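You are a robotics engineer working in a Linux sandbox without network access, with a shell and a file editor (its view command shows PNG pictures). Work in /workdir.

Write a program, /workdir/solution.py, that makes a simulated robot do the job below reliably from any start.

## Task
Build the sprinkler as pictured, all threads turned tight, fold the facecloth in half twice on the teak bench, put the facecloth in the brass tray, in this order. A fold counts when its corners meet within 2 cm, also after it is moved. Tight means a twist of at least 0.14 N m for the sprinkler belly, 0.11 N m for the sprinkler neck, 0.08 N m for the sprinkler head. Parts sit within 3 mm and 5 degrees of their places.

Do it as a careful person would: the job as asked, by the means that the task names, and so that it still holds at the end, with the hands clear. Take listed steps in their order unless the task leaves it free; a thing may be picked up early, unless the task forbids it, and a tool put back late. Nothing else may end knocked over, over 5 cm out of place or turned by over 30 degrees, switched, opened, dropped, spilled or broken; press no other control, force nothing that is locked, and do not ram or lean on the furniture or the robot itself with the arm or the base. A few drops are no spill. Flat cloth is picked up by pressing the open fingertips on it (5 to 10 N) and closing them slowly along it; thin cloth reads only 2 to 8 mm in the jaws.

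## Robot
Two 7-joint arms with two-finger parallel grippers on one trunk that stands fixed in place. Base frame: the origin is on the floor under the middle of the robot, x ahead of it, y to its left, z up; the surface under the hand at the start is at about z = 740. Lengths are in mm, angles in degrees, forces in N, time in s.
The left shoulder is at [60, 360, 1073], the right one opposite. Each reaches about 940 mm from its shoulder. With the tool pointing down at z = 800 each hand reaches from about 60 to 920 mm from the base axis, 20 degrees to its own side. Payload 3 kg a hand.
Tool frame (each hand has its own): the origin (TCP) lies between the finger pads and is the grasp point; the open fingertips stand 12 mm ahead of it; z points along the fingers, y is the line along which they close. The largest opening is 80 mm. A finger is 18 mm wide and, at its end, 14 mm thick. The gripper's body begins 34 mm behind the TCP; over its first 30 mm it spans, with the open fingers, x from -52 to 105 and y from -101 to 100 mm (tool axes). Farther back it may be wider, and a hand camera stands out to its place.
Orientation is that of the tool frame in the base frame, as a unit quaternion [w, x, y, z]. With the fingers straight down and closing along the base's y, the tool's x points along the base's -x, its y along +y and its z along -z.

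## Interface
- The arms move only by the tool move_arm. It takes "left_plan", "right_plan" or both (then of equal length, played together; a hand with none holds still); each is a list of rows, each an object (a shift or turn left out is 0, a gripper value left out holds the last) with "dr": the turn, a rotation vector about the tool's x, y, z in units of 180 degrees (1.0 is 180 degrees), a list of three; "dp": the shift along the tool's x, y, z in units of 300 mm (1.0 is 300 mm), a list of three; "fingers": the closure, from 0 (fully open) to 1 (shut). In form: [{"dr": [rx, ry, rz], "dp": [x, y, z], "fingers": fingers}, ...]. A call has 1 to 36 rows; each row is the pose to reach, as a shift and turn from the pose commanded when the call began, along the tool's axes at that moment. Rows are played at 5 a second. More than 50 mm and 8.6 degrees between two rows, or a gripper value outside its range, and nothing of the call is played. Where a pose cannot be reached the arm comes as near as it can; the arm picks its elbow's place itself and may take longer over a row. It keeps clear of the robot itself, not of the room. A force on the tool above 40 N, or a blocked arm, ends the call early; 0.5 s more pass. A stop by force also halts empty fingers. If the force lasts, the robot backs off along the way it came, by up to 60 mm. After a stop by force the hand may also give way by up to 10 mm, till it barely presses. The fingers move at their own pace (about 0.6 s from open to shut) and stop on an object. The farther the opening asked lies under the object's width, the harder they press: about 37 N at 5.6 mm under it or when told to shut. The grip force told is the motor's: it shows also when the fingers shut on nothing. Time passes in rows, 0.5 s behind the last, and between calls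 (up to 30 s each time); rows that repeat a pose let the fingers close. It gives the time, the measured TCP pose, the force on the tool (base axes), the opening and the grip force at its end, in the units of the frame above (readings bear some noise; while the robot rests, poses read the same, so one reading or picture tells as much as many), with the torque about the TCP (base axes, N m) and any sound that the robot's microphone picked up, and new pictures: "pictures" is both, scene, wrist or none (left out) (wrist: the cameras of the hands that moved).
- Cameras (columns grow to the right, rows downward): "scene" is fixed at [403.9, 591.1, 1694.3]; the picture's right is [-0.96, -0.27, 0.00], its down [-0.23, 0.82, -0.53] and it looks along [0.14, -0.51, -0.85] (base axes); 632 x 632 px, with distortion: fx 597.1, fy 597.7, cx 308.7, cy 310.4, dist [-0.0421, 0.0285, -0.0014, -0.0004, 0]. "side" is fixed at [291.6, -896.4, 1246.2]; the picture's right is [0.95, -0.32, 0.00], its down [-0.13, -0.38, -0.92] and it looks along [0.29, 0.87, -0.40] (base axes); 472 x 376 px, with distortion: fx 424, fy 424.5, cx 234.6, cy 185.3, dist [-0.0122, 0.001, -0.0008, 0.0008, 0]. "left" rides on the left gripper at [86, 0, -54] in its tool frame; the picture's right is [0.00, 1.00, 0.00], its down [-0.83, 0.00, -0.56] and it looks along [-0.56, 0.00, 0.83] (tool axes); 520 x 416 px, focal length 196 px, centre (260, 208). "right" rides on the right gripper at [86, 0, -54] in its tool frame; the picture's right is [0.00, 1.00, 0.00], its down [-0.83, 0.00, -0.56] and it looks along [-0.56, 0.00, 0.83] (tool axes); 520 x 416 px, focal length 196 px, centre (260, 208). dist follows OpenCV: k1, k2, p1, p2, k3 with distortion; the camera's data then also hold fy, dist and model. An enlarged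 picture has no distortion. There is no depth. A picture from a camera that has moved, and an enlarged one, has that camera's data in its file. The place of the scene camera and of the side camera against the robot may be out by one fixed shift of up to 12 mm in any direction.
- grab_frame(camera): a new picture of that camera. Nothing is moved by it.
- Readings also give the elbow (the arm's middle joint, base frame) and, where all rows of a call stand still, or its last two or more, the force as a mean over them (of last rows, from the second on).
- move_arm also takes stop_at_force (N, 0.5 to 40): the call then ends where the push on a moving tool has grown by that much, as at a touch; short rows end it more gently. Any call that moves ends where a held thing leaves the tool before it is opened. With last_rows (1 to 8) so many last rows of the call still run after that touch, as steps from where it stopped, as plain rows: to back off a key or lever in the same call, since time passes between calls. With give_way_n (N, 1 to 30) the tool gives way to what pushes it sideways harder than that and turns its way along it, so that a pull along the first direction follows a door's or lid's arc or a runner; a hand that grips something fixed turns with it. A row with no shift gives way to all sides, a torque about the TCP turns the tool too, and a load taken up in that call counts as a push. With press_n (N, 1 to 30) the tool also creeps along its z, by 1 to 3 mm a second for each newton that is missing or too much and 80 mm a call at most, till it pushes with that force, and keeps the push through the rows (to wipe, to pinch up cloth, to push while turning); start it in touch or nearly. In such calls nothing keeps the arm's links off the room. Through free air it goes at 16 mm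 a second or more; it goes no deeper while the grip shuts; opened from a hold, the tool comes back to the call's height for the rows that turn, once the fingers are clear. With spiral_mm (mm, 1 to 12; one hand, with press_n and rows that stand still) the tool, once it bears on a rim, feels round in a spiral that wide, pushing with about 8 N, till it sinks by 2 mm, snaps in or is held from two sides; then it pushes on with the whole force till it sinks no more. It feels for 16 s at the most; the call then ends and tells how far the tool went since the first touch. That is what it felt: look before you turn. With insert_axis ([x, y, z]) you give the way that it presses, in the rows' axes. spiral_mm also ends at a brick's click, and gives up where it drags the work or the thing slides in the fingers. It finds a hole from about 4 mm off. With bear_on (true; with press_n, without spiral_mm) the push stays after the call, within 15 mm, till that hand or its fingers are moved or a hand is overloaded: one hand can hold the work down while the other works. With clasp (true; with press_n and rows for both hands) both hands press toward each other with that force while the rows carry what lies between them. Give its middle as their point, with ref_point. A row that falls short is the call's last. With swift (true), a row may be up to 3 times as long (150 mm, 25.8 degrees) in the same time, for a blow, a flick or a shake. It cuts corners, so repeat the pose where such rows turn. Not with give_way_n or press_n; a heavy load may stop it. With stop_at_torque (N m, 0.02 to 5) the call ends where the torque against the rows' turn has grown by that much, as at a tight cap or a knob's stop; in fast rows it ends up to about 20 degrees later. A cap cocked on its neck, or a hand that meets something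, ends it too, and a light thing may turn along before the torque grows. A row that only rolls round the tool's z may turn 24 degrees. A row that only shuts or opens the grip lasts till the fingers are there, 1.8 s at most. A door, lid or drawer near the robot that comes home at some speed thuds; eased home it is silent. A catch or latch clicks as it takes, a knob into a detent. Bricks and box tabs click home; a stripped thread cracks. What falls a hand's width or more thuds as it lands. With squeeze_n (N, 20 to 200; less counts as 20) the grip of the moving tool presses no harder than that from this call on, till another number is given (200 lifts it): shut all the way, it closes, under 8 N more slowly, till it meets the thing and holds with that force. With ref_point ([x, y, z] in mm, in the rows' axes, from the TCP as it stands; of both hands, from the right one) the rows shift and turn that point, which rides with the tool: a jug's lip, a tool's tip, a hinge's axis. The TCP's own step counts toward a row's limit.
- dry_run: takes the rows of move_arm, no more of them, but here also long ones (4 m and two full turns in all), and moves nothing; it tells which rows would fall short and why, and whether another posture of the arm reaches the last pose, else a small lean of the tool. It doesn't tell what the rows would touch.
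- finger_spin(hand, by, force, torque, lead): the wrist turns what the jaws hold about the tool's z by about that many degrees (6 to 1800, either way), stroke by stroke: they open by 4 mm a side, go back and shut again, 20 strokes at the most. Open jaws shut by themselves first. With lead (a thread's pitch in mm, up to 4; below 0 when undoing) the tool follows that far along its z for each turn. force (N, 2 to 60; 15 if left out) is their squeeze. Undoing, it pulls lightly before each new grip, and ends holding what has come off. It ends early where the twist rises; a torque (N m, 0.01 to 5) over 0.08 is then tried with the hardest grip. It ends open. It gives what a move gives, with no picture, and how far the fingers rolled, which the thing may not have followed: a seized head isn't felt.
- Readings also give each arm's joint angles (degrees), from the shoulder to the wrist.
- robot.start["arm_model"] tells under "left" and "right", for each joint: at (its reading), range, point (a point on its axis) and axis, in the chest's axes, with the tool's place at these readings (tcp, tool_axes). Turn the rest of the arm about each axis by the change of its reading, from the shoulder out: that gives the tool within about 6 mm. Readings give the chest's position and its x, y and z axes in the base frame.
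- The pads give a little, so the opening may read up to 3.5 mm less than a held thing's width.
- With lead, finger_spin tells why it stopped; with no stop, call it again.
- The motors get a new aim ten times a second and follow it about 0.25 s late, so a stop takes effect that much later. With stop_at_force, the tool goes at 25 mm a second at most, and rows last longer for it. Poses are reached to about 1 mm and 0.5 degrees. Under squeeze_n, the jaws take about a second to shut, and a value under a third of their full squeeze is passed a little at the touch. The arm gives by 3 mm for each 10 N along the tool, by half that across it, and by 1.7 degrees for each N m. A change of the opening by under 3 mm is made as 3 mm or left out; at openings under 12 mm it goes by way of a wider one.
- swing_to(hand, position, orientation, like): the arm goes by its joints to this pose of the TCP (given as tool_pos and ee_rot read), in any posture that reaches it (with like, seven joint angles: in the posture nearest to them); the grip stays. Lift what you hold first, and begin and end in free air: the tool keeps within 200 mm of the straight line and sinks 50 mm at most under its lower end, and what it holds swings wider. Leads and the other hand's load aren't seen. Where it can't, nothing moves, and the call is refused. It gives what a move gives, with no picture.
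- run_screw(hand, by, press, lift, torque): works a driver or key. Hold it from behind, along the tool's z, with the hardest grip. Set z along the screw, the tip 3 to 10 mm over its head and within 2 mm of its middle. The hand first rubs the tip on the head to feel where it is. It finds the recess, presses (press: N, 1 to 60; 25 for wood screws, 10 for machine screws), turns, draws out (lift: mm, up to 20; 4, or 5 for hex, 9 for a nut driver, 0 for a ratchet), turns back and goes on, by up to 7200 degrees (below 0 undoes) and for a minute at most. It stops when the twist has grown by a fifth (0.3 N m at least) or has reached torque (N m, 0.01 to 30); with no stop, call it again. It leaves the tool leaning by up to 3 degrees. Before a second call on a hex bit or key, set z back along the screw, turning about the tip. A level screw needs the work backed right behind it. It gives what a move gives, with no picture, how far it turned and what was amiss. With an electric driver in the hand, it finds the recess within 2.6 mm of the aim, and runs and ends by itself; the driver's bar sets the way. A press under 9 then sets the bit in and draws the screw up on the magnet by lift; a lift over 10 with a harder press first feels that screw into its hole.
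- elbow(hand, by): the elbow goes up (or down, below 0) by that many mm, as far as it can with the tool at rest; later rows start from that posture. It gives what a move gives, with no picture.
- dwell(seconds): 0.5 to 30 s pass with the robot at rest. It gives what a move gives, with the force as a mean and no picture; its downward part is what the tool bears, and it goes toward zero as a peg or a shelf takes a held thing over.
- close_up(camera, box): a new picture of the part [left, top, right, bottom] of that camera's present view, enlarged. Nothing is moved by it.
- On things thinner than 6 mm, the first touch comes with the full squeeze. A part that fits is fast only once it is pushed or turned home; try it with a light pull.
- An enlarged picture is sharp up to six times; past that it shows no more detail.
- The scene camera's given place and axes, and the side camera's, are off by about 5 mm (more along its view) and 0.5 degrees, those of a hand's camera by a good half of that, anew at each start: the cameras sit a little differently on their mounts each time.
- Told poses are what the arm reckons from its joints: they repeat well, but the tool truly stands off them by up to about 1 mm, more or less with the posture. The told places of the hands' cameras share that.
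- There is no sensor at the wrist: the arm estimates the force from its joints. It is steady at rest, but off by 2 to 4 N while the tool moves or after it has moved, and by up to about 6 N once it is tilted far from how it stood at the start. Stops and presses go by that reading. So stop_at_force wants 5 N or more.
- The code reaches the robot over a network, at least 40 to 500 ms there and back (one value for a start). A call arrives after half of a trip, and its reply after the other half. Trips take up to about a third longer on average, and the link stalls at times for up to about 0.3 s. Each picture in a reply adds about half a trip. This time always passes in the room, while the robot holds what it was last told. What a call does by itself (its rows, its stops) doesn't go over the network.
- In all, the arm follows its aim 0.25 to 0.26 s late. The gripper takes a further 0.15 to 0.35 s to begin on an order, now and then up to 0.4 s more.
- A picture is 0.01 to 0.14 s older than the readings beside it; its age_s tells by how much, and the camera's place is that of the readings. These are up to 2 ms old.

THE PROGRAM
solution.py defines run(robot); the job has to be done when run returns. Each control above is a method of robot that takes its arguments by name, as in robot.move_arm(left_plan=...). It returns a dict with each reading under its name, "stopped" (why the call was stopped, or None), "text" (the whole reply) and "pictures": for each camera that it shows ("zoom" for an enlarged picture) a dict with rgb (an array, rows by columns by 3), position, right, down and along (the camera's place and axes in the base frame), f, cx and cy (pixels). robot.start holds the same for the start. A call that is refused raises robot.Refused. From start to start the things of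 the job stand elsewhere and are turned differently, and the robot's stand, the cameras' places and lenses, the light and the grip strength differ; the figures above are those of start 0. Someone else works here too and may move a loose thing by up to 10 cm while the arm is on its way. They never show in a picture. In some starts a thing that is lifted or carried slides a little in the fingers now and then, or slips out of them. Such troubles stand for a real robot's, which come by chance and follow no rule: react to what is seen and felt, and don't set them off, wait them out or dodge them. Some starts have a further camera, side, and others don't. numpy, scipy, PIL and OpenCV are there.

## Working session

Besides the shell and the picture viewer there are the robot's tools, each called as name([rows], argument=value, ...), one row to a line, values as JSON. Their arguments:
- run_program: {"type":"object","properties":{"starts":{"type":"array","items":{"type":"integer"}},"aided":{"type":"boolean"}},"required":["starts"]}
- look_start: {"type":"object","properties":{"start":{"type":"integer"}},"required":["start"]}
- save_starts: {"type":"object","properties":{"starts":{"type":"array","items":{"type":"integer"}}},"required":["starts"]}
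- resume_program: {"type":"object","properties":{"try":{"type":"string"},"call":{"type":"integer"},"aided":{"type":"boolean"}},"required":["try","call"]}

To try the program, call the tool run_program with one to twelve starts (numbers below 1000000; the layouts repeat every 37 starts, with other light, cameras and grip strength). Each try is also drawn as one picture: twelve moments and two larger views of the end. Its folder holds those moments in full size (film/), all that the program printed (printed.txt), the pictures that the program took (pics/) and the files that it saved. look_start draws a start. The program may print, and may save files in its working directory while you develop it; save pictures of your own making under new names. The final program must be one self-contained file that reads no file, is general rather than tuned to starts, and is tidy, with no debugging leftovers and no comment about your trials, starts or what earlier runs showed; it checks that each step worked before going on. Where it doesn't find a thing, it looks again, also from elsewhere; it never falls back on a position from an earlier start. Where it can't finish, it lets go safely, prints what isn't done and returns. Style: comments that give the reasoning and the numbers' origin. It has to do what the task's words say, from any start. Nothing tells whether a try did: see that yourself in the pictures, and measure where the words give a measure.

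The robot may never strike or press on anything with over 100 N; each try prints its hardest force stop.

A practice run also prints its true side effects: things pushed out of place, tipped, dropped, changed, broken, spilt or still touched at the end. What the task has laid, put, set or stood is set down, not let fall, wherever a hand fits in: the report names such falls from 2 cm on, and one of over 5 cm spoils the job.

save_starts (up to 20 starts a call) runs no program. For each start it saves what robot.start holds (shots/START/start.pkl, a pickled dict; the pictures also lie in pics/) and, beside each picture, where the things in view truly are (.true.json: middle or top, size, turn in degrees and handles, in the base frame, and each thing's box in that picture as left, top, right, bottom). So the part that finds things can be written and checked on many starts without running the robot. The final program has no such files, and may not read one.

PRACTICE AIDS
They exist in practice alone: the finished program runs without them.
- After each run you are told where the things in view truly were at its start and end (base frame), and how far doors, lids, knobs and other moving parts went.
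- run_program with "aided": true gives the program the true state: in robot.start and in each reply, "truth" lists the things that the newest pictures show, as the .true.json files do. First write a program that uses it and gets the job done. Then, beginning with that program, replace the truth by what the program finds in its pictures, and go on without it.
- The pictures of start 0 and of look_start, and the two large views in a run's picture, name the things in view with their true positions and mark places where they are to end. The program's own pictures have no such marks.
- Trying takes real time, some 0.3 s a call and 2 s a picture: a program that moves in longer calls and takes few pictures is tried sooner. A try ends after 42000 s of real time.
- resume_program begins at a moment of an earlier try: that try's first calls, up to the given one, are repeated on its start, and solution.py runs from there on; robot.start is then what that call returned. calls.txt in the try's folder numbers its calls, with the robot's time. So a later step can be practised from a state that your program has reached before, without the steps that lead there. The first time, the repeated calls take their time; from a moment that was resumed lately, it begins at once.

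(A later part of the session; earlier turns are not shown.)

run_program(starts=[21,32,8,0,2,5,11,17,19,23,30,35], aided=true)

```text
start 21: the program ran to its end; ended at 1154 s after 441 calls; force stops 0; side effects: none; picture: runs/065_start21/film.png
truly, at the start (base frame, mm): sprinkler foot middle [495.0, 368.0, 769.0], turned -75.0 degrees; sieve thimble middle [437.0, 447.0, 762.0], turned -19.0 degrees; petal collar middle [511.0, 445.0, 755.0], turned -129.0 degrees; sprinkler belly middle [583.0, 423.0, 776.0], turned 159.0 degrees; sprinkler neck middle [578.0, 344.0, 763.0], turned 157.0 degrees; sprinkler head middle [403.0, 326.0, 763.0], turned 52.0 degrees; facecloth middle [681.0, -278.0, 761.0], its own corners [[667.0, -171.0, 768.0], [755.0, -194.0, 743.0], [740.0, -242.0, 747.0], [563.0, -284.0, 746.0]], 27% lying open; teak bench top [683.0, 228.0, 740.0], turned -90.0 degrees; towel tray top [480.0, 93.0, 744.0], turned -90.0 degrees; sprinkler board middle [488.0, 357.0, 745.0], turned -90.0 degrees; brass tray middle [480.0, 93.0, 749.0], turned -90.0 degrees; sprinkler leaflet middle [829.0, 282.0, 873.0], turned -86.0 degrees
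truly, at the end (base frame, mm): sprinkler foot middle [495.0, 368.0, 769.0], turned -75.0 degrees; sieve thimble middle [437.0, 447.0, 762.0], turned -19.0 degrees; petal collar middle [511.0, 445.0, 755.0], turned -129.0 degrees; sprinkler belly middle [583.0, 423.0, 776.0], turned 159.0 degrees; sprinkler neck middle [578.0, 344.0, 763.0], turned 157.0 degrees; sprinkler head middle [403.0, 326.0, 763.0], turned 52.0 degrees; facecloth middle [471.0, 91.0, 755.0], its own corners [[369.0, 153.0, 749.0], [382.0, 157.0, 747.0], [380.0, 145.0, 766.0], [370.0, 151.0, 757.0]], 26% lying open; teak bench top [683.0, 228.0, 740.0], turned -90.0 degrees; towel tray top [480.0, 93.0, 744.0], turned -90.0 degrees; brass tray middle [480.0, 93.0, 749.0], turned -90.0 degrees; sprinkler board middle [488.0, 357.0, 745.0], turned -90.0 degrees; sprinkler leaflet middle [829.0, 282.0, 873.0], turned -86.0 degrees
Facecloth: its halves fell the wrong way round
Facecloth: its halves fell the wrong way round
Facecloth: it did not hang by a corner

start 32: the program ran to its end; ended at 1301 s after 545 calls; force stops 0; side effects: none; picture: runs/065_start32/film.png
truly, at the start (base frame, mm): sprinkler foot middle [497.0, 190.0, 769.0], turned 62.0 degrees; sieve thimble middle [395.0, 361.0, 762.0], turned -160.0 degrees; petal collar middle [339.0, 168.0, 755.0], turned 40.0 degrees; sprinkler belly middle [525.0, 286.0, 776.0], turned -98.0 degrees; sprinkler neck middle [441.0, 327.0, 804.0], turned -94.0 degrees; sprinkler head middle [351.0, 282.0, 763.0], turned -100.0 degrees; facecloth middle [569.0, -425.0, 760.0], its own corners [[542.0, -322.0, 761.0], [627.0, -328.0, 743.0], [614.0, -379.0, 750.0], [454.0, -451.0, 750.0]], 27% lying open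; teak bench top [633.0, 128.0, 740.0], turned -90.0 degrees; towel tray top [453.0, -14.0, 744.0], turned -98.0 degrees; sprinkler leaflet middle [782.0, 193.0, 873.0], turned -93.0 degrees; sprinkler board middle [431.0, 260.0, 745.0], turned -94.0 degrees; brass tray middle [453.0, -14.0, 749.0], turned -98.0 degrees
truly, at the end (base frame, mm): sprinkler foot middle [497.0, 190.0, 769.0], turned 62.0 degrees; sieve thimble middle [395.0, 361.0, 762.0], turned -160.0 degrees; petal collar middle [339.0, 168.0, 755.0], turned 40.0 degrees; sprinkler belly middle [525.0, 286.0, 776.0], turned -98.0 degrees; sprinkler neck middle [441.0, 327.0, 804.0], turned -94.0 degrees; sprinkler head middle [351.0, 282.0, 763.0], turned -100.0 degrees; facecloth middle [546.0, -337.0, 747.0], its own corners [[757.0, -342.0, 743.0], [745.0, -331.0, 747.0], [374.0, -227.0, 749.0], [379.0, -218.0, 743.0]], 51% lying open; teak bench top [633.0, 128.0, 740.0], turned -90.0 degrees; towel tray top [453.0, -14.0, 744.0], turned -98.0 degrees; sprinkler leaflet middle [782.0, 193.0, 873.0], turned -93.0 degrees; sprinkler board middle [431.0, 260.0, 745.0], turned -94.0 degrees; brass tray middle [453.0, -14.0, 749.0], turned -98.0 degrees
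Facecloth: it did not hang by a corner
Facecloth: its halves fell the wrong way round
Facecloth: its layers did not match

start 8: the program ran to its end; ended at 1185 s after 486 calls; force stops 1, the hardest at 40 N; side effects: none; picture: runs/065_start8/film.png
truly, at the start (base frame, mm): sprinkler foot middle [486.0, 247.0, 769.0], turned 90.0 degrees; sieve thimble middle [304.0, 350.0, 752.0], turned -159.0 degrees; petal collar middle [567.0, 356.0, 755.0], turned -159.0 degrees; sprinkler belly middle [572.0, 251.0, 776.0], turned 172.0 degrees; sprinkler neck middle [457.0, 167.0, 761.0], turned -38.0 degrees; sprinkler head middle [296.0, 164.0, 753.0], turned 156.0 degrees; facecloth middle [590.0, -379.0, 761.0], its own corners [[573.0, -278.0, 772.0], [662.0, -291.0, 743.0], [643.0, -340.0, 749.0], [469.0, -396.0, 749.0]], 27% lying open; teak bench top [683.0, 128.0, 740.0], turned -90.0 degrees; towel tray top [524.0, -41.0, 744.0], turned -94.0 degrees; sprinkler leaflet middle [815.0, 180.0, 873.0], turned -83.0 degrees; sprinkler board middle [492.0, 269.0, 745.0], turned -88.0 degrees; brass tray middle [524.0, -41.0, 749.0], turned -94.0 degrees
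truly, at the end (base frame, mm): sprinkler foot middle [486.0, 247.0, 769.0], turned 90.0 degrees; sieve thimble middle [304.0, 350.0, 752.0], turned -159.0 degrees; petal collar middle [567.0, 356.0, 755.0], turned -159.0 degrees; sprinkler belly middle [572.0, 251.0, 776.0], turned 172.0 degrees; sprinkler neck middle [457.0, 167.0, 761.0], turned -38.0 degrees; sprinkler head middle [296.0, 164.0, 753.0], turned 156.0 degrees; facecloth middle [441.0, -237.0, 771.0], its own corners [[364.0, -273.0, 743.0], [466.0, -260.0, 742.0], [460.0, -156.0, 787.0], [355.0, -241.0, 762.0]], 17% lying open; teak bench top [683.0, 128.0, 740.0], turned -90.0 degrees; towel tray top [524.0, -41.0, 744.0], turned -94.0 degrees; sprinkler board middle [492.0, 269.0, 745.0], turned -88.0 degrees; sprinkler leaflet middle [815.0, 180.0, 873.0], turned -83.0 degrees
Facecloth: it did not hang by a corner
Facecloth: it did not hang by a corner
Facecloth: its halves fell the wrong way round
Facecloth: no corner trailed
Facecloth: its upper layer lay askew
Facecloth: stopped in row 13 (right hand): the held thing left the tool; the commanded pose is now the measured one

start 0: the program ran to its end; ended at 1144 s after 433 calls; force stops 0; side effects: none; picture: runs/065_start0/film.png
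truly, at the start (base frame, mm): sprinkler foot middle [561.0, 246.0, 769.0], turned -93.0 degrees; sieve thimble middle [386.0, 296.0, 752.0], turned -10.0 degrees; petal collar middle [432.0, 211.0, 755.0], turned 95.0 degrees; sprinkler belly middle [661.0, 228.0, 776.0], turned -63.0 degrees; sprinkler neck middle [553.0, 377.0, 804.0], turned -93.0 degrees; sprinkler head middle [491.0, 414.0, 763.0], turned 14.0 degrees; facecloth middle [634.0, -340.0, 760.0], its own corners [[616.0, -240.0, 772.0], [704.0, -246.0, 743.0], [710.0, -295.0, 743.0], [515.0, -354.0, 746.0]], 29% lying open; teak bench top [733.0, 178.0, 740.0], turned -90.0 degrees; towel tray top [544.0, -3.0, 744.0], turned -78.0 degrees; sprinkler board middle [544.0, 309.0, 745.0], turned -93.0 degrees; brass tray middle [544.0, -3.0, 749.0], turned -78.0 degrees; sprinkler leaflet middle [873.0, 217.0, 873.0], turned -99.0 degrees
truly, at the end (base frame, mm): sprinkler foot middle [561.0, 246.0, 769.0], turned -93.0 degrees; sieve thimble middle [386.0, 296.0, 752.0], turned -10.0 degrees; petal collar middle [432.0, 211.0, 755.0], turned 95.0 degrees; sprinkler belly middle [661.0, 228.0, 776.0], turned -63.0 degrees; sprinkler neck middle [553.0, 377.0, 804.0], turned -93.0 degrees; sprinkler head middle [491.0, 414.0, 763.0], turned 14.0 degrees; facecloth middle [538.0, -6.0, 755.0], its own corners [[424.0, 28.0, 756.0], [434.0, 28.0, 765.0], [432.0, 33.0, 747.0], [435.0, 38.0, 750.0]], 26% lying open; teak bench top [733.0, 178.0, 740.0], turned -90.0 degrees; towel tray top [544.0, -3.0, 744.0], turned -78.0 degrees; brass tray middle [544.0, -3.0, 749.0], turned -78.0 degrees; sprinkler board middle [544.0, 309.0, 745.0], turned -93.0 degrees; sprinkler leaflet middle [873.0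, 217.0, 873.0], turned -99.0 degrees
Facecloth: it did not hang by a corner
Facecloth: it did not hang by a corner
Facecloth: its halves fell the wrong way round

start 2: the program ran to its end; ended at 1133 s after 419 calls; force stops 0; side effects: none; picture: runs/065_start2/film.png
truly, at the start (base frame, mm): sprinkler foot middle [518.0, 261.0, 769.0], turned 10.0 degrees; sieve thimble middle [394.0, 394.0, 762.0], turned 51.0 degrees; petal collar middle [397.0, 349.0, 755.0], turned -93.0 degrees; sprinkler belly middle [638.0, 362.0, 786.0], turned -90.0 degrees; sprinkler neck middle [660.0, 236.0, 761.0], turned -8.0 degrees; sprinkler head middle [472.0, 376.0, 763.0], turned -154.0 degrees; facecloth middle [687.0, -294.0, 759.0], its own corners [[634.0, -196.0, 760.0], [725.0, -187.0, 743.0], [728.0, -241.0, 753.0], [582.0, -333.0, 750.0]], 28% lying open; teak bench top [733.0, 178.0, 740.0], turned -90.0 degrees; towel tray top [535.0, 10.0, 744.0], turned -75.0 degrees; sprinkler board middle [538.0, 307.0, 745.0], turned -90.0 degrees; brass tray middle [535.0, 10.0, 749.0], turned -75.0 degrees
truly, at the end (base frame, mm): sprinkler foot middle [518.0, 261.0, 769.0], turned 10.0 degrees; sieve thimble middle [394.0, 394.0, 762.0], turned 51.0 degrees; petal collar middle [397.0, 349.0, 755.0], turned -93.0 degrees; sprinkler belly middle [638.0, 362.0, 786.0], turned -90.0 degrees; sprinkler neck middle [660.0, 236.0, 761.0], turned -8.0 degrees; sprinkler head middle [472.0, 376.0, 763.0], turned -154.0 degrees; facecloth middle [644.0, -396.0, 748.0], its own corners [[482.0, -329.0, 761.0], [450.0, -284.0, 743.0], [747.0, -524.0, 743.0], [729.0, -517.0, 755.0]], 53% lying open; teak bench top [733.0, 178.0, 740.0],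 turned -90.0 degrees; towel tray top [535.0, 10.0, 744.0], turned -75.0 degrees; yellow t-shirt middle [751.0, -828.0, 766.0], its own corners (two of the hem, then the upper outer ends) [[768.0, -836.0, 741.0], [734.0, -778.0, 741.0], [712.0, -742.0, 745.0], [817.0, -901.0, 741.0]], the middle of its top edge [750.0, -713.0, 741.0], 24% lying open; sprinkler board middle [538.0, 307.0, 745.0], turned -90.0 degrees; sprinkler leaflet middle [877.0, 190.0, 873.0], turned -76.0 degrees
Facecloth: its halves fell the wrong way round
Facecloth: it did not hang by a corner

start 5: the program ran to its end; ended at 1167 s after 497 calls; force stops 0; side effects: none; picture: runs/065_start5/film.png
truly, at the start (base frame, mm): sprinkler foot middle [505.0, 362.0, 769.0], turned -36.0 degrees; sieve thimble middle [390.0, 397.0, 762.0], turned -58.0 degrees; petal collar middle [365.0, 320.0, 755.0], turned 34.0 degrees; sprinkler belly middle [569.0, 269.0, 776.0], turned 14.0 degrees; sprinkler neck middle [384.0, 253.0, 761.0], turned 13.0 degrees; sprinkler head middle [302.0, 299.0, 763.0], turned -170.0 degrees; facecloth middle [597.0, -373.0, 760.0], its own corners [[558.0, -281.0, 775.0], [651.0, -269.0, 743.0], [641.0, -330.0, 765.0], [481.0, -411.0, 747.0]], 30% lying open; teak bench top [633.0, 178.0, 740.0], turned -90.0 degrees; towel tray top [452.0, 57.0, 744.0], turned -87.0 degrees; sprinkler leaflet middle [764.0, 133.0, 873.0], turned -81.0 degrees; sprinkler board middle [438.0, 307.0, 745.0], turned -90.0 degrees; brass tray middle [452.0, 57.0, 749.0], turned -87.0 degrees
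truly, at the end (base frame, mm): sprinkler foot middle [505.0, 362.0, 769.0], turned -36.0 degrees; sieve thimble middle [390.0, 397.0, 762.0], turned -58.0 degrees; petal collar middle [365.0, 320.0, 755.0], turned 34.0 degrees; sprinkler belly middle [569.0, 269.0, 776.0], turned 14.0 degrees; sprinkler neck middle [384.0, 253.0, 761.0], turned 13.0 degrees; sprinkler head middle [302.0, 299.0, 763.0], turned -170.0 degrees; facecloth middle [496.0, -370.0, 754.0], its own corners [[496.0, -199.0, 743.0], [282.0, -271.0, 748.0], [605.0, -368.0, 743.0], [658.0, -537.0, 760.0]], 46% lying open; teak bench top [633.0, 178.0, 740.0], turned -90.0 degrees; towel tray top [452.0, 57.0, 744.0], turned -87.0 degrees; sprinkler board middle [438.0, 307.0, 745.0], turned -90.0 degrees; sprinkler leaflet middle [764.0, 133.0, 873.0], turned -81.0 degrees
Facecloth: it did not hang by a corner
Facecloth: it did not hang by a corner
Facecloth: its halves fell the wrong way round

start 11: the program ran to its end; ended at 1126 s after 460 calls; force stops 0; side effects: none; picture: runs/065_start11/film.png
truly, at the start (base frame, mm): sprinkler foot middle [416.0, 247.0, 769.0], turned 89.0 degrees; sieve thimble middle [275.0, 377.0, 749.0], turned 77.0 degrees; petal collar middle [345.0, 300.0, 755.0], turned 78.0 degrees; sprinkler belly middle [560.0, 372.0, 776.0], turned 62.0 degrees; sprinkler neck middle [486.0, 349.0, 761.0], turned 49.0 degrees; sprinkler head middle [248.0, 256.0, 753.0], turned -29.0 degrees; facecloth middle [504.0, -325.0, 761.0], its own corners [[499.0, -218.0, 770.0], [587.0, -252.0, 743.0], [562.0, -296.0, 749.0], [380.0, -331.0, 747.0]], 26% lying open; teak bench top [633.0, 178.0, 740.0], turned -90.0 degrees; towel tray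 top [452.0, -3.0, 744.0], turned -86.0 degrees; sprinkler board middle [438.0, 307.0, 745.0], turned -90.0 degrees; sprinkler leaflet middle [791.0, 184.0, 873.0], turned -91.0 degrees; brass tray middle [452.0, -3.0, 749.0], turned -86.0 degrees
truly, at the end (base frame, mm): sprinkler foot middle [416.0, 247.0, 769.0], turned 89.0 degrees; sieve thimble middle [275.0, 377.0, 749.0], turned 77.0 degrees; petal collar middle [345.0, 300.0, 755.0], turned 78.0 degrees; sprinkler belly middle [560.0, 372.0, 776.0], turned 62.0 degrees; sprinkler neck middle [486.0, 349.0, 761.0], turned 49.0 degrees; sprinkler head middle [248.0, 256.0, 753.0], turned -29.0 degrees; facecloth middle [451.0, -6.0, 756.0], its own corners [[351.0, 50.0, 752.0], [358.0, 57.0, 747.0], [352.0, 43.0, 764.0], [347.0, 52.0, 758.0]], 26% lying open; teak bench top [633.0, 178.0, 740.0], turned -90.0 degrees; towel tray top [452.0, -3.0, 744.0], turned -86.0 degrees; brass tray middle [452.0, -3.0, 749.0], turned -86.0 degrees; sprinkler leaflet middle [791.0, 184.0, 873.0], turned -91.0 degrees; sprinkler board middle [438.0, 307.0, 745.0], turned -90.0 degrees
Facecloth: its halves fell the wrong way round
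Facecloth: stopped in row 5 (right hand): the held thing left the tool; the commanded pose is now the measured one
Facecloth: it did not hang by a corner

start 17: the program ran to its end; ended at 1350 s after 580 calls; force stops 0; side effects: none; picture: runs/065_start17/film.png
truly, at the start (base frame, mm): sprinkler foot middle [434.0, 276.0, 769.0], turned -169.0 degrees; sieve thimble middle [298.0, 382.0, 762.0], turned 33.0 degrees; petal collar middle [345.0, 207.0, 755.0], turned -79.0 degrees; sprinkler belly middle [559.0, 296.0, 776.0], turned 7.0 degrees; sprinkler neck middle [386.0, 351.0, 761.0], turned -120.0 degrees; sprinkler head middle [318.0, 286.0, 763.0], turned 87.0 degrees; facecloth middle [543.0, -314.0, 761.0], its own corners [[511.0, -201.0, 767.0], [609.0, -222.0, 743.0], [596.0, -263.0, 750.0], [429.0, -343.0, 747.0]], 27% lying open; teak bench top [633.0, 178.0, 740.0], turned -90.0 degrees; towel tray top [463.0, 32.0, 744.0], turned -87.0 degrees; sprinkler board middle [438.0, 307.0, 745.0], turned -90.0 degrees; brass tray middle [463.0, 32.0, 749.0], turned -87.0 degrees; sprinkler leaflet middle [786.0, 249.0, 873.0], turned -90.0 degrees
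truly, at the end (base frame, mm): sprinkler foot middle [434.0, 276.0, 769.0], turned -169.0 degrees; sieve thimble middle [298.0, 382.0, 762.0], turned 33.0 degrees; petal collar middle [345.0, 207.0, 755.0], turned -79.0 degrees; sprinkler belly middle [559.0, 296.0, 776.0], turned 7.0 degrees; sprinkler neck middle [386.0, 351.0, 761.0], turned -120.0 degrees; sprinkler head middle [318.0, 286.0, 763.0], turned 87.0 degrees; facecloth middle [453.0, 31.0, 756.0], its own corners [[357.0, 89.0, 760.0], [358.0, 84.0, 765.0], [358.0, 91.0, 747.0], [349.0, 84.0, 750.0]], 26% lying open; teak bench top [633.0, 178.0, 740.0], turned -90.0 degrees; towel tray top [463.0, 32.0, 744.0], turned -87.0 degrees; brass tray middle [463.0, 32.0, 749.0], turned -87.0 degrees; sprinkler leaflet middle [786.0, 249.0, 873.0], turned -90.0 degrees; sprinkler board middle [438.0, 307.0, 745.0], turned -90.0 degrees
Facecloth: its layers did not match
Facecloth: stopped in row 3 (right hand): the held thing left the tool; the commanded pose is now the measured one
Facecloth: it did not hang by a corner
Facecloth: it did not hang by a corner
Facecloth: its halves fell the wrong way round
Facecloth: its halves fell the wrong way round

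start 19: the program ran to its end; ended at 1303 s after 571 calls; force stops 0; side effects: none; picture: runs/065_start19/film.png
truly, at the start (base frame, mm): sprinkler foot middle [611.0, 182.0, 769.0], turned 84.0 degrees; sieve thimble middle [461.0, 193.0, 762.0], turned -104.0 degrees; petal collar middle [652.0, 355.0, 755.0], turned 98.0 degrees; sprinkler belly middle [599.0, 298.0, 776.0], turned 98.0 degrees; sprinkler neck middle [504.0, 309.0, 761.0], turned -73.0 degrees; sprinkler head middle [374.0, 240.0, 753.0], turned -64.0 degrees; facecloth middle [620.0, -386.0, 761.0], its own corners [[599.0, -289.0, 771.0], [687.0, -291.0, 743.0], [655.0, -347.0, 754.0], [504.0, -419.0, 747.0]], 26% lying open; teak bench top [733.0, 128.0, 740.0], turned -90.0 degrees; towel tray top [561.0, 16.0, 744.0], turned -92.0 degrees; sprinkler board middle [538.0, 257.0, 745.0], turned -90.0 degrees; sprinkler leaflet middle [862.0, 92.0, 873.0], turned -102.0 degrees; brass tray middle [561.0, 16.0, 749.0], turned -92.0 degrees
truly, at the end (base frame, mm): sprinkler foot middle [611.0, 182.0, 769.0], turned 84.0 degrees; sieve thimble middle [461.0, 193.0, 762.0], turned -104.0 degrees; petal collar middle [652.0, 355.0, 755.0], turned 98.0 degrees; sprinkler belly middle [599.0, 298.0, 776.0], turned 98.0 degrees; sprinkler neck middle [504.0, 309.0, 761.0], turned -73.0 degrees; sprinkler head middle [374.0, 240.0, 753.0], turned -64.0 degrees; facecloth middle [555.0, 12.0, 755.0], its own corners [[457.0, 80.0, 757.0], [466.0, 78.0, 767.0], [473.0, 85.0, 747.0], [466.0, 87.0, 751.0]], 27% lying open; teak bench top [733.0, 128.0, 740.0], turned -90.0 degrees; towel tray top [561.0, 16.0, 744.0], turned -92.0 degrees; brass tray middle [561.0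, 16.0, 749.0], turned -92.0 degrees; sprinkler board middle [538.0, 257.0, 745.0], turned -90.0 degrees; sprinkler leaflet middle [862.0, 92.0, 873.0], turned -102.0 degrees
Facecloth: swing_to was refused (it found no way there; nothing moved)
Facecloth: stopped in row 3 (right hand): the held thing left the tool; the commanded pose is now the measured one
Facecloth: it did not hang by a corner
Facecloth: its halves fell the wrong way round

start 23: the program ran to its end; ended at 1239 s after 578 calls; force stops 0; side effects: none; picture: runs/065_start23/film.png
truly, at the start (base frame, mm): sprinkler foot middle [429.0, 280.0, 769.0], turned 86.0 degrees; sieve thimble middle [283.0, 267.0, 749.0], turned -78.0 degrees; petal collar middle [375.0, 349.0, 755.0], turned -92.0 degrees; sprinkler belly middle [530.0, 311.0, 776.0], turned -92.0 degrees; sprinkler neck middle [407.0, 398.0, 761.0], turned -53.0 degrees; sprinkler head middle [310.0, 507.0, 753.0], turned -9.0 degrees; facecloth middle [564.0, -273.0, 761.0], its own corners [[520.0, -177.0, 775.0], [616.0, -169.0, 743.0], [592.0, -229.0, 766.0], [452.0, -315.0, 747.0]], 29% lying open; teak bench top [633.0, 228.0, 740.0], turned -90.0 degrees; towel tray top [411.0, 95.0, 744.0], turned -89.0 degrees; sprinkler board middle [445.0, 356.0, 745.0], turned -89.0 degrees; brass tray middle [411.0, 95.0, 749.0], turned -89.0 degrees; sprinkler leaflet middle [757.0, 225.0, 873.0], turned -90.0 degrees
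truly, at the end (base frame, mm): sprinkler foot middle [429.0, 280.0, 769.0], turned 86.0 degrees; sieve thimble middle [283.0, 267.0, 749.0], turned -78.0 degrees; petal collar middle [375.0, 349.0, 755.0], turned -92.0 degrees; sprinkler belly middle [530.0, 311.0, 776.0], turned -92.0 degrees; sprinkler neck middle [407.0, 398.0, 761.0], turned -53.0 degrees; sprinkler head middle [310.0, 507.0, 753.0], turned -9.0 degrees; facecloth middle [409.0, 91.0, 756.0], its own corners [[309.0, 142.0, 760.0], [314.0, 147.0, 771.0], [311.0, 152.0, 747.0], [303.0, 142.0, 751.0]], 26% lying open; teak bench top [633.0, 228.0, 740.0], turned -90.0 degrees; towel tray top [411.0, 95.0, 744.0], turned -89.0 degrees; brass tray middle [411.0, 95.0, 749.0], turned -89.0 degrees; sprinkler leaflet middle [757.0, 225.0, 873.0], turned -90.0 degrees; sprinkler board middle [445.0, 356.0, 745.0], turned -89.0 degrees
Facecloth: its halves fell the wrong way round
Facecloth: its halves fell the wrong way round

start 30: the program ran to its end; ended at 1460 s after 639 calls; force stops 0; side effects: none; picture: runs/065_start30/film.png
truly, at the start (base frame, mm): sprinkler foot middle [400.0, 410.0, 769.0], turned 3.0 degrees; sieve thimble middle [332.0, 453.0, 762.0], turned -118.0 degrees; petal collar middle [306.0, 263.0, 755.0], turned 119.0 degrees; sprinkler belly middle [495.0, 416.0, 776.0], turned 156.0 degrees; sprinkler neck middle [551.0, 316.0, 761.0], turned 30.0 degrees; sprinkler head middle [373.0, 271.0, 763.0], turned 175.0 degrees; facecloth middle [547.0, -281.0, 760.0], its own corners [[530.0, -173.0, 770.0], [621.0, -198.0, 743.0], [599.0, -241.0, 749.0], [430.0, -288.0, 749.0]], 27% lying open; teak bench top [633.0, 228.0, 740.0], turned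 -90.0 degrees; towel tray top [469.0, 102.0, 744.0], turned -90.0 degrees; sprinkler board middle [434.0, 363.0, 745.0], turned -89.0 degrees; sprinkler leaflet middle [736.0, 204.0, 873.0], turned -94.0 degrees; brass tray middle [469.0, 102.0, 749.0], turned -90.0 degrees
truly, at the end (base frame, mm): sprinkler foot middle [400.0, 410.0, 769.0], turned 3.0 degrees; sieve thimble middle [332.0, 453.0, 762.0], turned -118.0 degrees; petal collar middle [306.0, 263.0, 755.0], turned 119.0 degrees; sprinkler belly middle [495.0, 416.0, 776.0], turned 156.0 degrees; sprinkler neck middle [551.0, 316.0, 761.0], turned 30.0 degrees; sprinkler head middle [373.0, 271.0, 763.0], turned 175.0 degrees; facecloth middle [468.0, 98.0, 759.0], its own corners [[365.0, 152.0, 753.0], [368.0, 152.0, 761.0], [372.0, 133.0, 747.0], [368.0, 151.0, 747.0]], 26% lying open; teak bench top [633.0, 228.0, 740.0], turned -90.0 degrees; towel tray top [469.0, 102.0, 744.0], turned -90.0 degrees; brass tray middle [469.0, 102.0, 749.0], turned -90.0 degrees; sprinkler leaflet middle [736.0, 204.0, 873.0], turned -94.0 degrees; sprinkler board middle [434.0, 363.0, 745.0], turned -89.0 degrees
Facecloth: it did not hang by a corner
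Facecloth: it did not hang by a corner
Facecloth: its edge did not stay straight

start 35: the program ran to its end; ended at 1399 s after 575 calls; force stops 0; side effects: none; picture: runs/065_start35/film.png
truly, at the start (base frame, mm): sprinkler foot middle [517.0, 328.0, 769.0], turned 78.0 degrees; sieve thimble middle [376.0, 404.0, 749.0], turned -92.0 degrees; petal collar middle [401.0, 474.0, 751.0], turned 124.0 degrees; sprinkler belly middle [641.0, 440.0, 776.0], turned 64.0 degrees; sprinkler neck middle [656.0, 350.0, 761.0], turned 32.0 degrees; sprinkler head middle [542.0, 511.0, 753.0], turned -156.0 degrees; facecloth middle [706.0, -310.0, 762.0], its own corners [[689.0, -210.0, 770.0], [774.0, -217.0, 743.0], [768.0, -267.0, 745.0], [584.0, -333.0, 749.0]], 27% lying open; teak bench top [733.0, 228.0, 740.0], turned -90.0 degrees; towel tray top [529.0, 85.0, 744.0], turned -83.0 degrees; sprinkler board middle [538.0, 357.0, 745.0], turned -90.0 degrees; brass tray middle [529.0, 85.0, 749.0], turned -83.0 degrees; sprinkler leaflet middle [846.0, 201.0, 873.0], turned -85.0 degrees
truly, at the end (base frame, mm): sprinkler foot middle [517.0, 328.0, 769.0], turned 78.0 degrees; sieve thimble middle [376.0, 404.0, 749.0], turned -92.0 degrees; petal collar middle [401.0, 474.0, 751.0], turned 124.0 degrees; sprinkler belly middle [641.0, 440.0, 776.0], turned 64.0 degrees; sprinkler neck middle [656.0, 350.0, 761.0], turned 32.0 degrees; sprinkler head middle [542.0, 511.0, 753.0], turned -156.0 degrees; facecloth middle [526.0, 81.0, 758.0], its own corners [[424.0, 129.0, 747.0], [414.0, 125.0, 751.0], [422.0, 128.0, 758.0], [426.0, 130.0, 767.0]], 26% lying open; teak bench top [733.0, 228.0, 740.0], turned -90.0 degrees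; towel tray top [529.0, 85.0, 744.0], turned -83.0 degrees; brass tray middle [529.0, 85.0, 749.0], turned -83.0 degrees; sprinkler board middle [538.0, 357.0, 745.0], turned -90.0 degrees; sprinkler leaflet middle [846.0, 201.0, 873.0], turned -85.0 degrees
Facecloth: it hung in a tangle
Facecloth: its halves fell the wrong way round
```

```bash
cd /workdir && ls runs | tail -15 && wc -l src/*.py
```

```text
064_start6
064_start7
064_start8
065_start0
065_start11
065_start17
065_start19
065_start2
065_start21
065_start23
065_start30
065_start32
065_start35
065_start5
065_start8
    94 src/00_head.py
    64 src/08_chain.py
   147 src/10_arms.py
   116 src/20_view.py
   190 src/30_shapes.py
    79 src/35_fit.py
   160 src/40_bench.py
   110 src/45_search.py
   138 src/50_room.py
   169 src/55_scout.py
   165 src/60_plan.py
   268 src/65_build.py
   119 src/70_cloth.py
   571 src/75_fold.py
    32 src/90_run.py
  2422 total
```

```bash
cd /workdir && for d in runs/065_*; do echo == $d; grep -n -A12 "Traceback" $d/log.txt $d/printed.txt | tail -30; done
```

```text
== runs/065_start0
== runs/065_start11
== runs/065_start17
== runs/065_start19
== runs/065_start2
== runs/065_start21
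== runs/065_start23
== runs/065_start30
== runs/065_start32
== runs/065_start35
== runs/065_start5
== runs/065_start8
```

```bash
cd /workdir && cat e30.py ef.py && ls runs/065_start2 && tail -5 runs/065_start2/printed.txt && grep -v "out of reach, appr" runs/065_start2/log.txt | cut -c1-220 | tail -20
```

```text
MOST_SPREAD=99
@guarded
def run(R):
    F=dev_folder(R); n=0
    for F.attempt in range(9):
        try:
            F.put_in_tray(F.fold_across(F.fold_lengthwise(F.spread_out()))); log('DONE'); n+=1
        except Mishap as m: print('Facecloth:',m)
        if n==3 or SPY.t>1100: break
    F.let_go()
def probe(tag,o):
    if tag=='tray':
        t=SPY.truth.get('tray')
        if t: log('   tray err',(o.centre-t['centre'])[:2],wrap(2*(o.yaw-t['yaw']-90))/2)
        return
    if tag=='oblique':
        F,pad=o; F.eyes.closer('left',pad.at([-20,60],[[-20],[60]],[[[0]],[[40]]]).reshape(-1,3)); return
    if tag=='done': log('DONE'); return after(*o)
    if tag in('tail','piece','corners','corner','trail','third') and 'facecloth' in SPY.truth: C=np.array(SPY.truth['facecloth']['own_corners'],float)
    else:
        try: C=true_corners('','scene' if tag in('stretched','steep') else 'right')
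        except KeyError: return
    if tag=='corner': k=norm(C-o.tip).argmin(); log('   corner',o.tip[:2],o.way,o.clear,'T',k,(C[k]-o.tip).round()); return
    d=spatial.distance.squareform(spatial.distance.pdist(C[:,:2])); t=SPY.truth['facecloth']
    log('   T',tag,((C-o.start)@o.axes.T).round(),'max',d.max().round(),'open',t['lies_open'],'top',t['top_z']-BENCH)
def after(F,pad): pass
def dev_folder(R):
    A=Arms(R); E=Eyes(A); T=dict(R.truth)
    if 'leaflet' not in T: T['leaflet']=dict(centre=[T['board']['centre'][0]+400,T['board']['centre'][1],0],yaw=-90)
    room=true_room(A,T); foot=room.parts['foot']=stack_at(np.array(T['foot']['centre']),0)
    views=[]; spot=at_height(foot.centre+[-60,150,0],1040); b=bearing(foot.centre-spot)
    for d in (-25,25):
        A.move('left',pose_at(spot,b+d)); views.append(E.closer('left',foot.envelope(18)))
    m=np.zeros(6); align(views,foot,(0,0,0,0),(12,8,6,4,3,2,1.5,1,0.7,0.7),m); E.mount['left']=m
    return Folder(A,E,room)
def attempts(F,n,rest=lambda F,span:F.put_in_tray(F.fold_across(F.fold_lengthwise(span)))):
    for _ in range(n):
        try: rest(F,F.spread_out()); log('DONE'); return True
        except Mishap as m: print('Facecloth:',m)
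        finally: F.attempt+=1
calls.txt
film
film.png
log.txt
moves.pkl
pics
printed.txt
shots.pkl
solution.py
Facecloth: its halves fell the wrong way round
Facecloth: it did not hang by a corner
 934 #346    T lifted [[114 20 139] [93 8 170] [117 6 133] [112 1 140]] max 25 open 0.14 top 179
 959 #355   piece [[-1 10] [196 0.03] [2 151] [199 143]] 1 L [197 197] W [141 143] rough 1.3
 959 #355    T piece [[-2 33 13] [-0 14 27] [5 10 7] [6 14 13]] max 24 open 0.27 top 41
 970 #361   piece [[-1 3] [196 -1] [-3 143] [195 142]] 1 L [197 198] W [140 143] rough 1.3
 970 #361    T piece [[-7 26 14] [-2 5 22] [5 2 7] [4 5 13]] max 27 open 0.27 top 41
 979 #367   corners [[-1 -0 14] [-1 -0 14] [2 -2 14] [-48 -48 30]] 67.5 pad [423.4 41.7 740] 19.1 4
 979 #367    T corners [[-6 23 14] [-1 2 22] [6 -1 7] [5 2 13]] max 27 open 0.27 top 41
 983 #369    tray err [1.5 1.5] 0
 983 #369 DONE
 992 #375    tray err [1.5 1.5] 0
1003 #378   unwound [8.7 -3.8 -8.5 119.8 -0.8 64.1 0.7] [590.7 -360.2 1092.7 -0.11 -0 -0.23]
1005 #380   heap 12334 [294 -617 740] -180 0 reach 0
1026 #385   pinched right 40 z 29.6 w 8.2 lean 0
1045 #390    T drawn [[444 85 65] [437 70 65] [231 -129 3] [160 -52 10]] max 315 open 0.43 top 90
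1059 #398   heap 12435 [469.5 -350 740] 174 0.95 reach 45
1067 #401    corner [481.5 -357.5] 180 0.88 T 3 [60 62 10]
1078 #405   pinched right 50 z 18.2 w 13.9 lean 0
1107 #413   trailing [80.8 -6.9 0] 25 0.95 yaw 110.3
1107 #413    T trail [[132 11 21] [80 -9 3] [460 13 12] [428 31 130]] max 380 open 0.37 top 197
1107 #413 PRINT Facecloth: it did not hang by a corner
```

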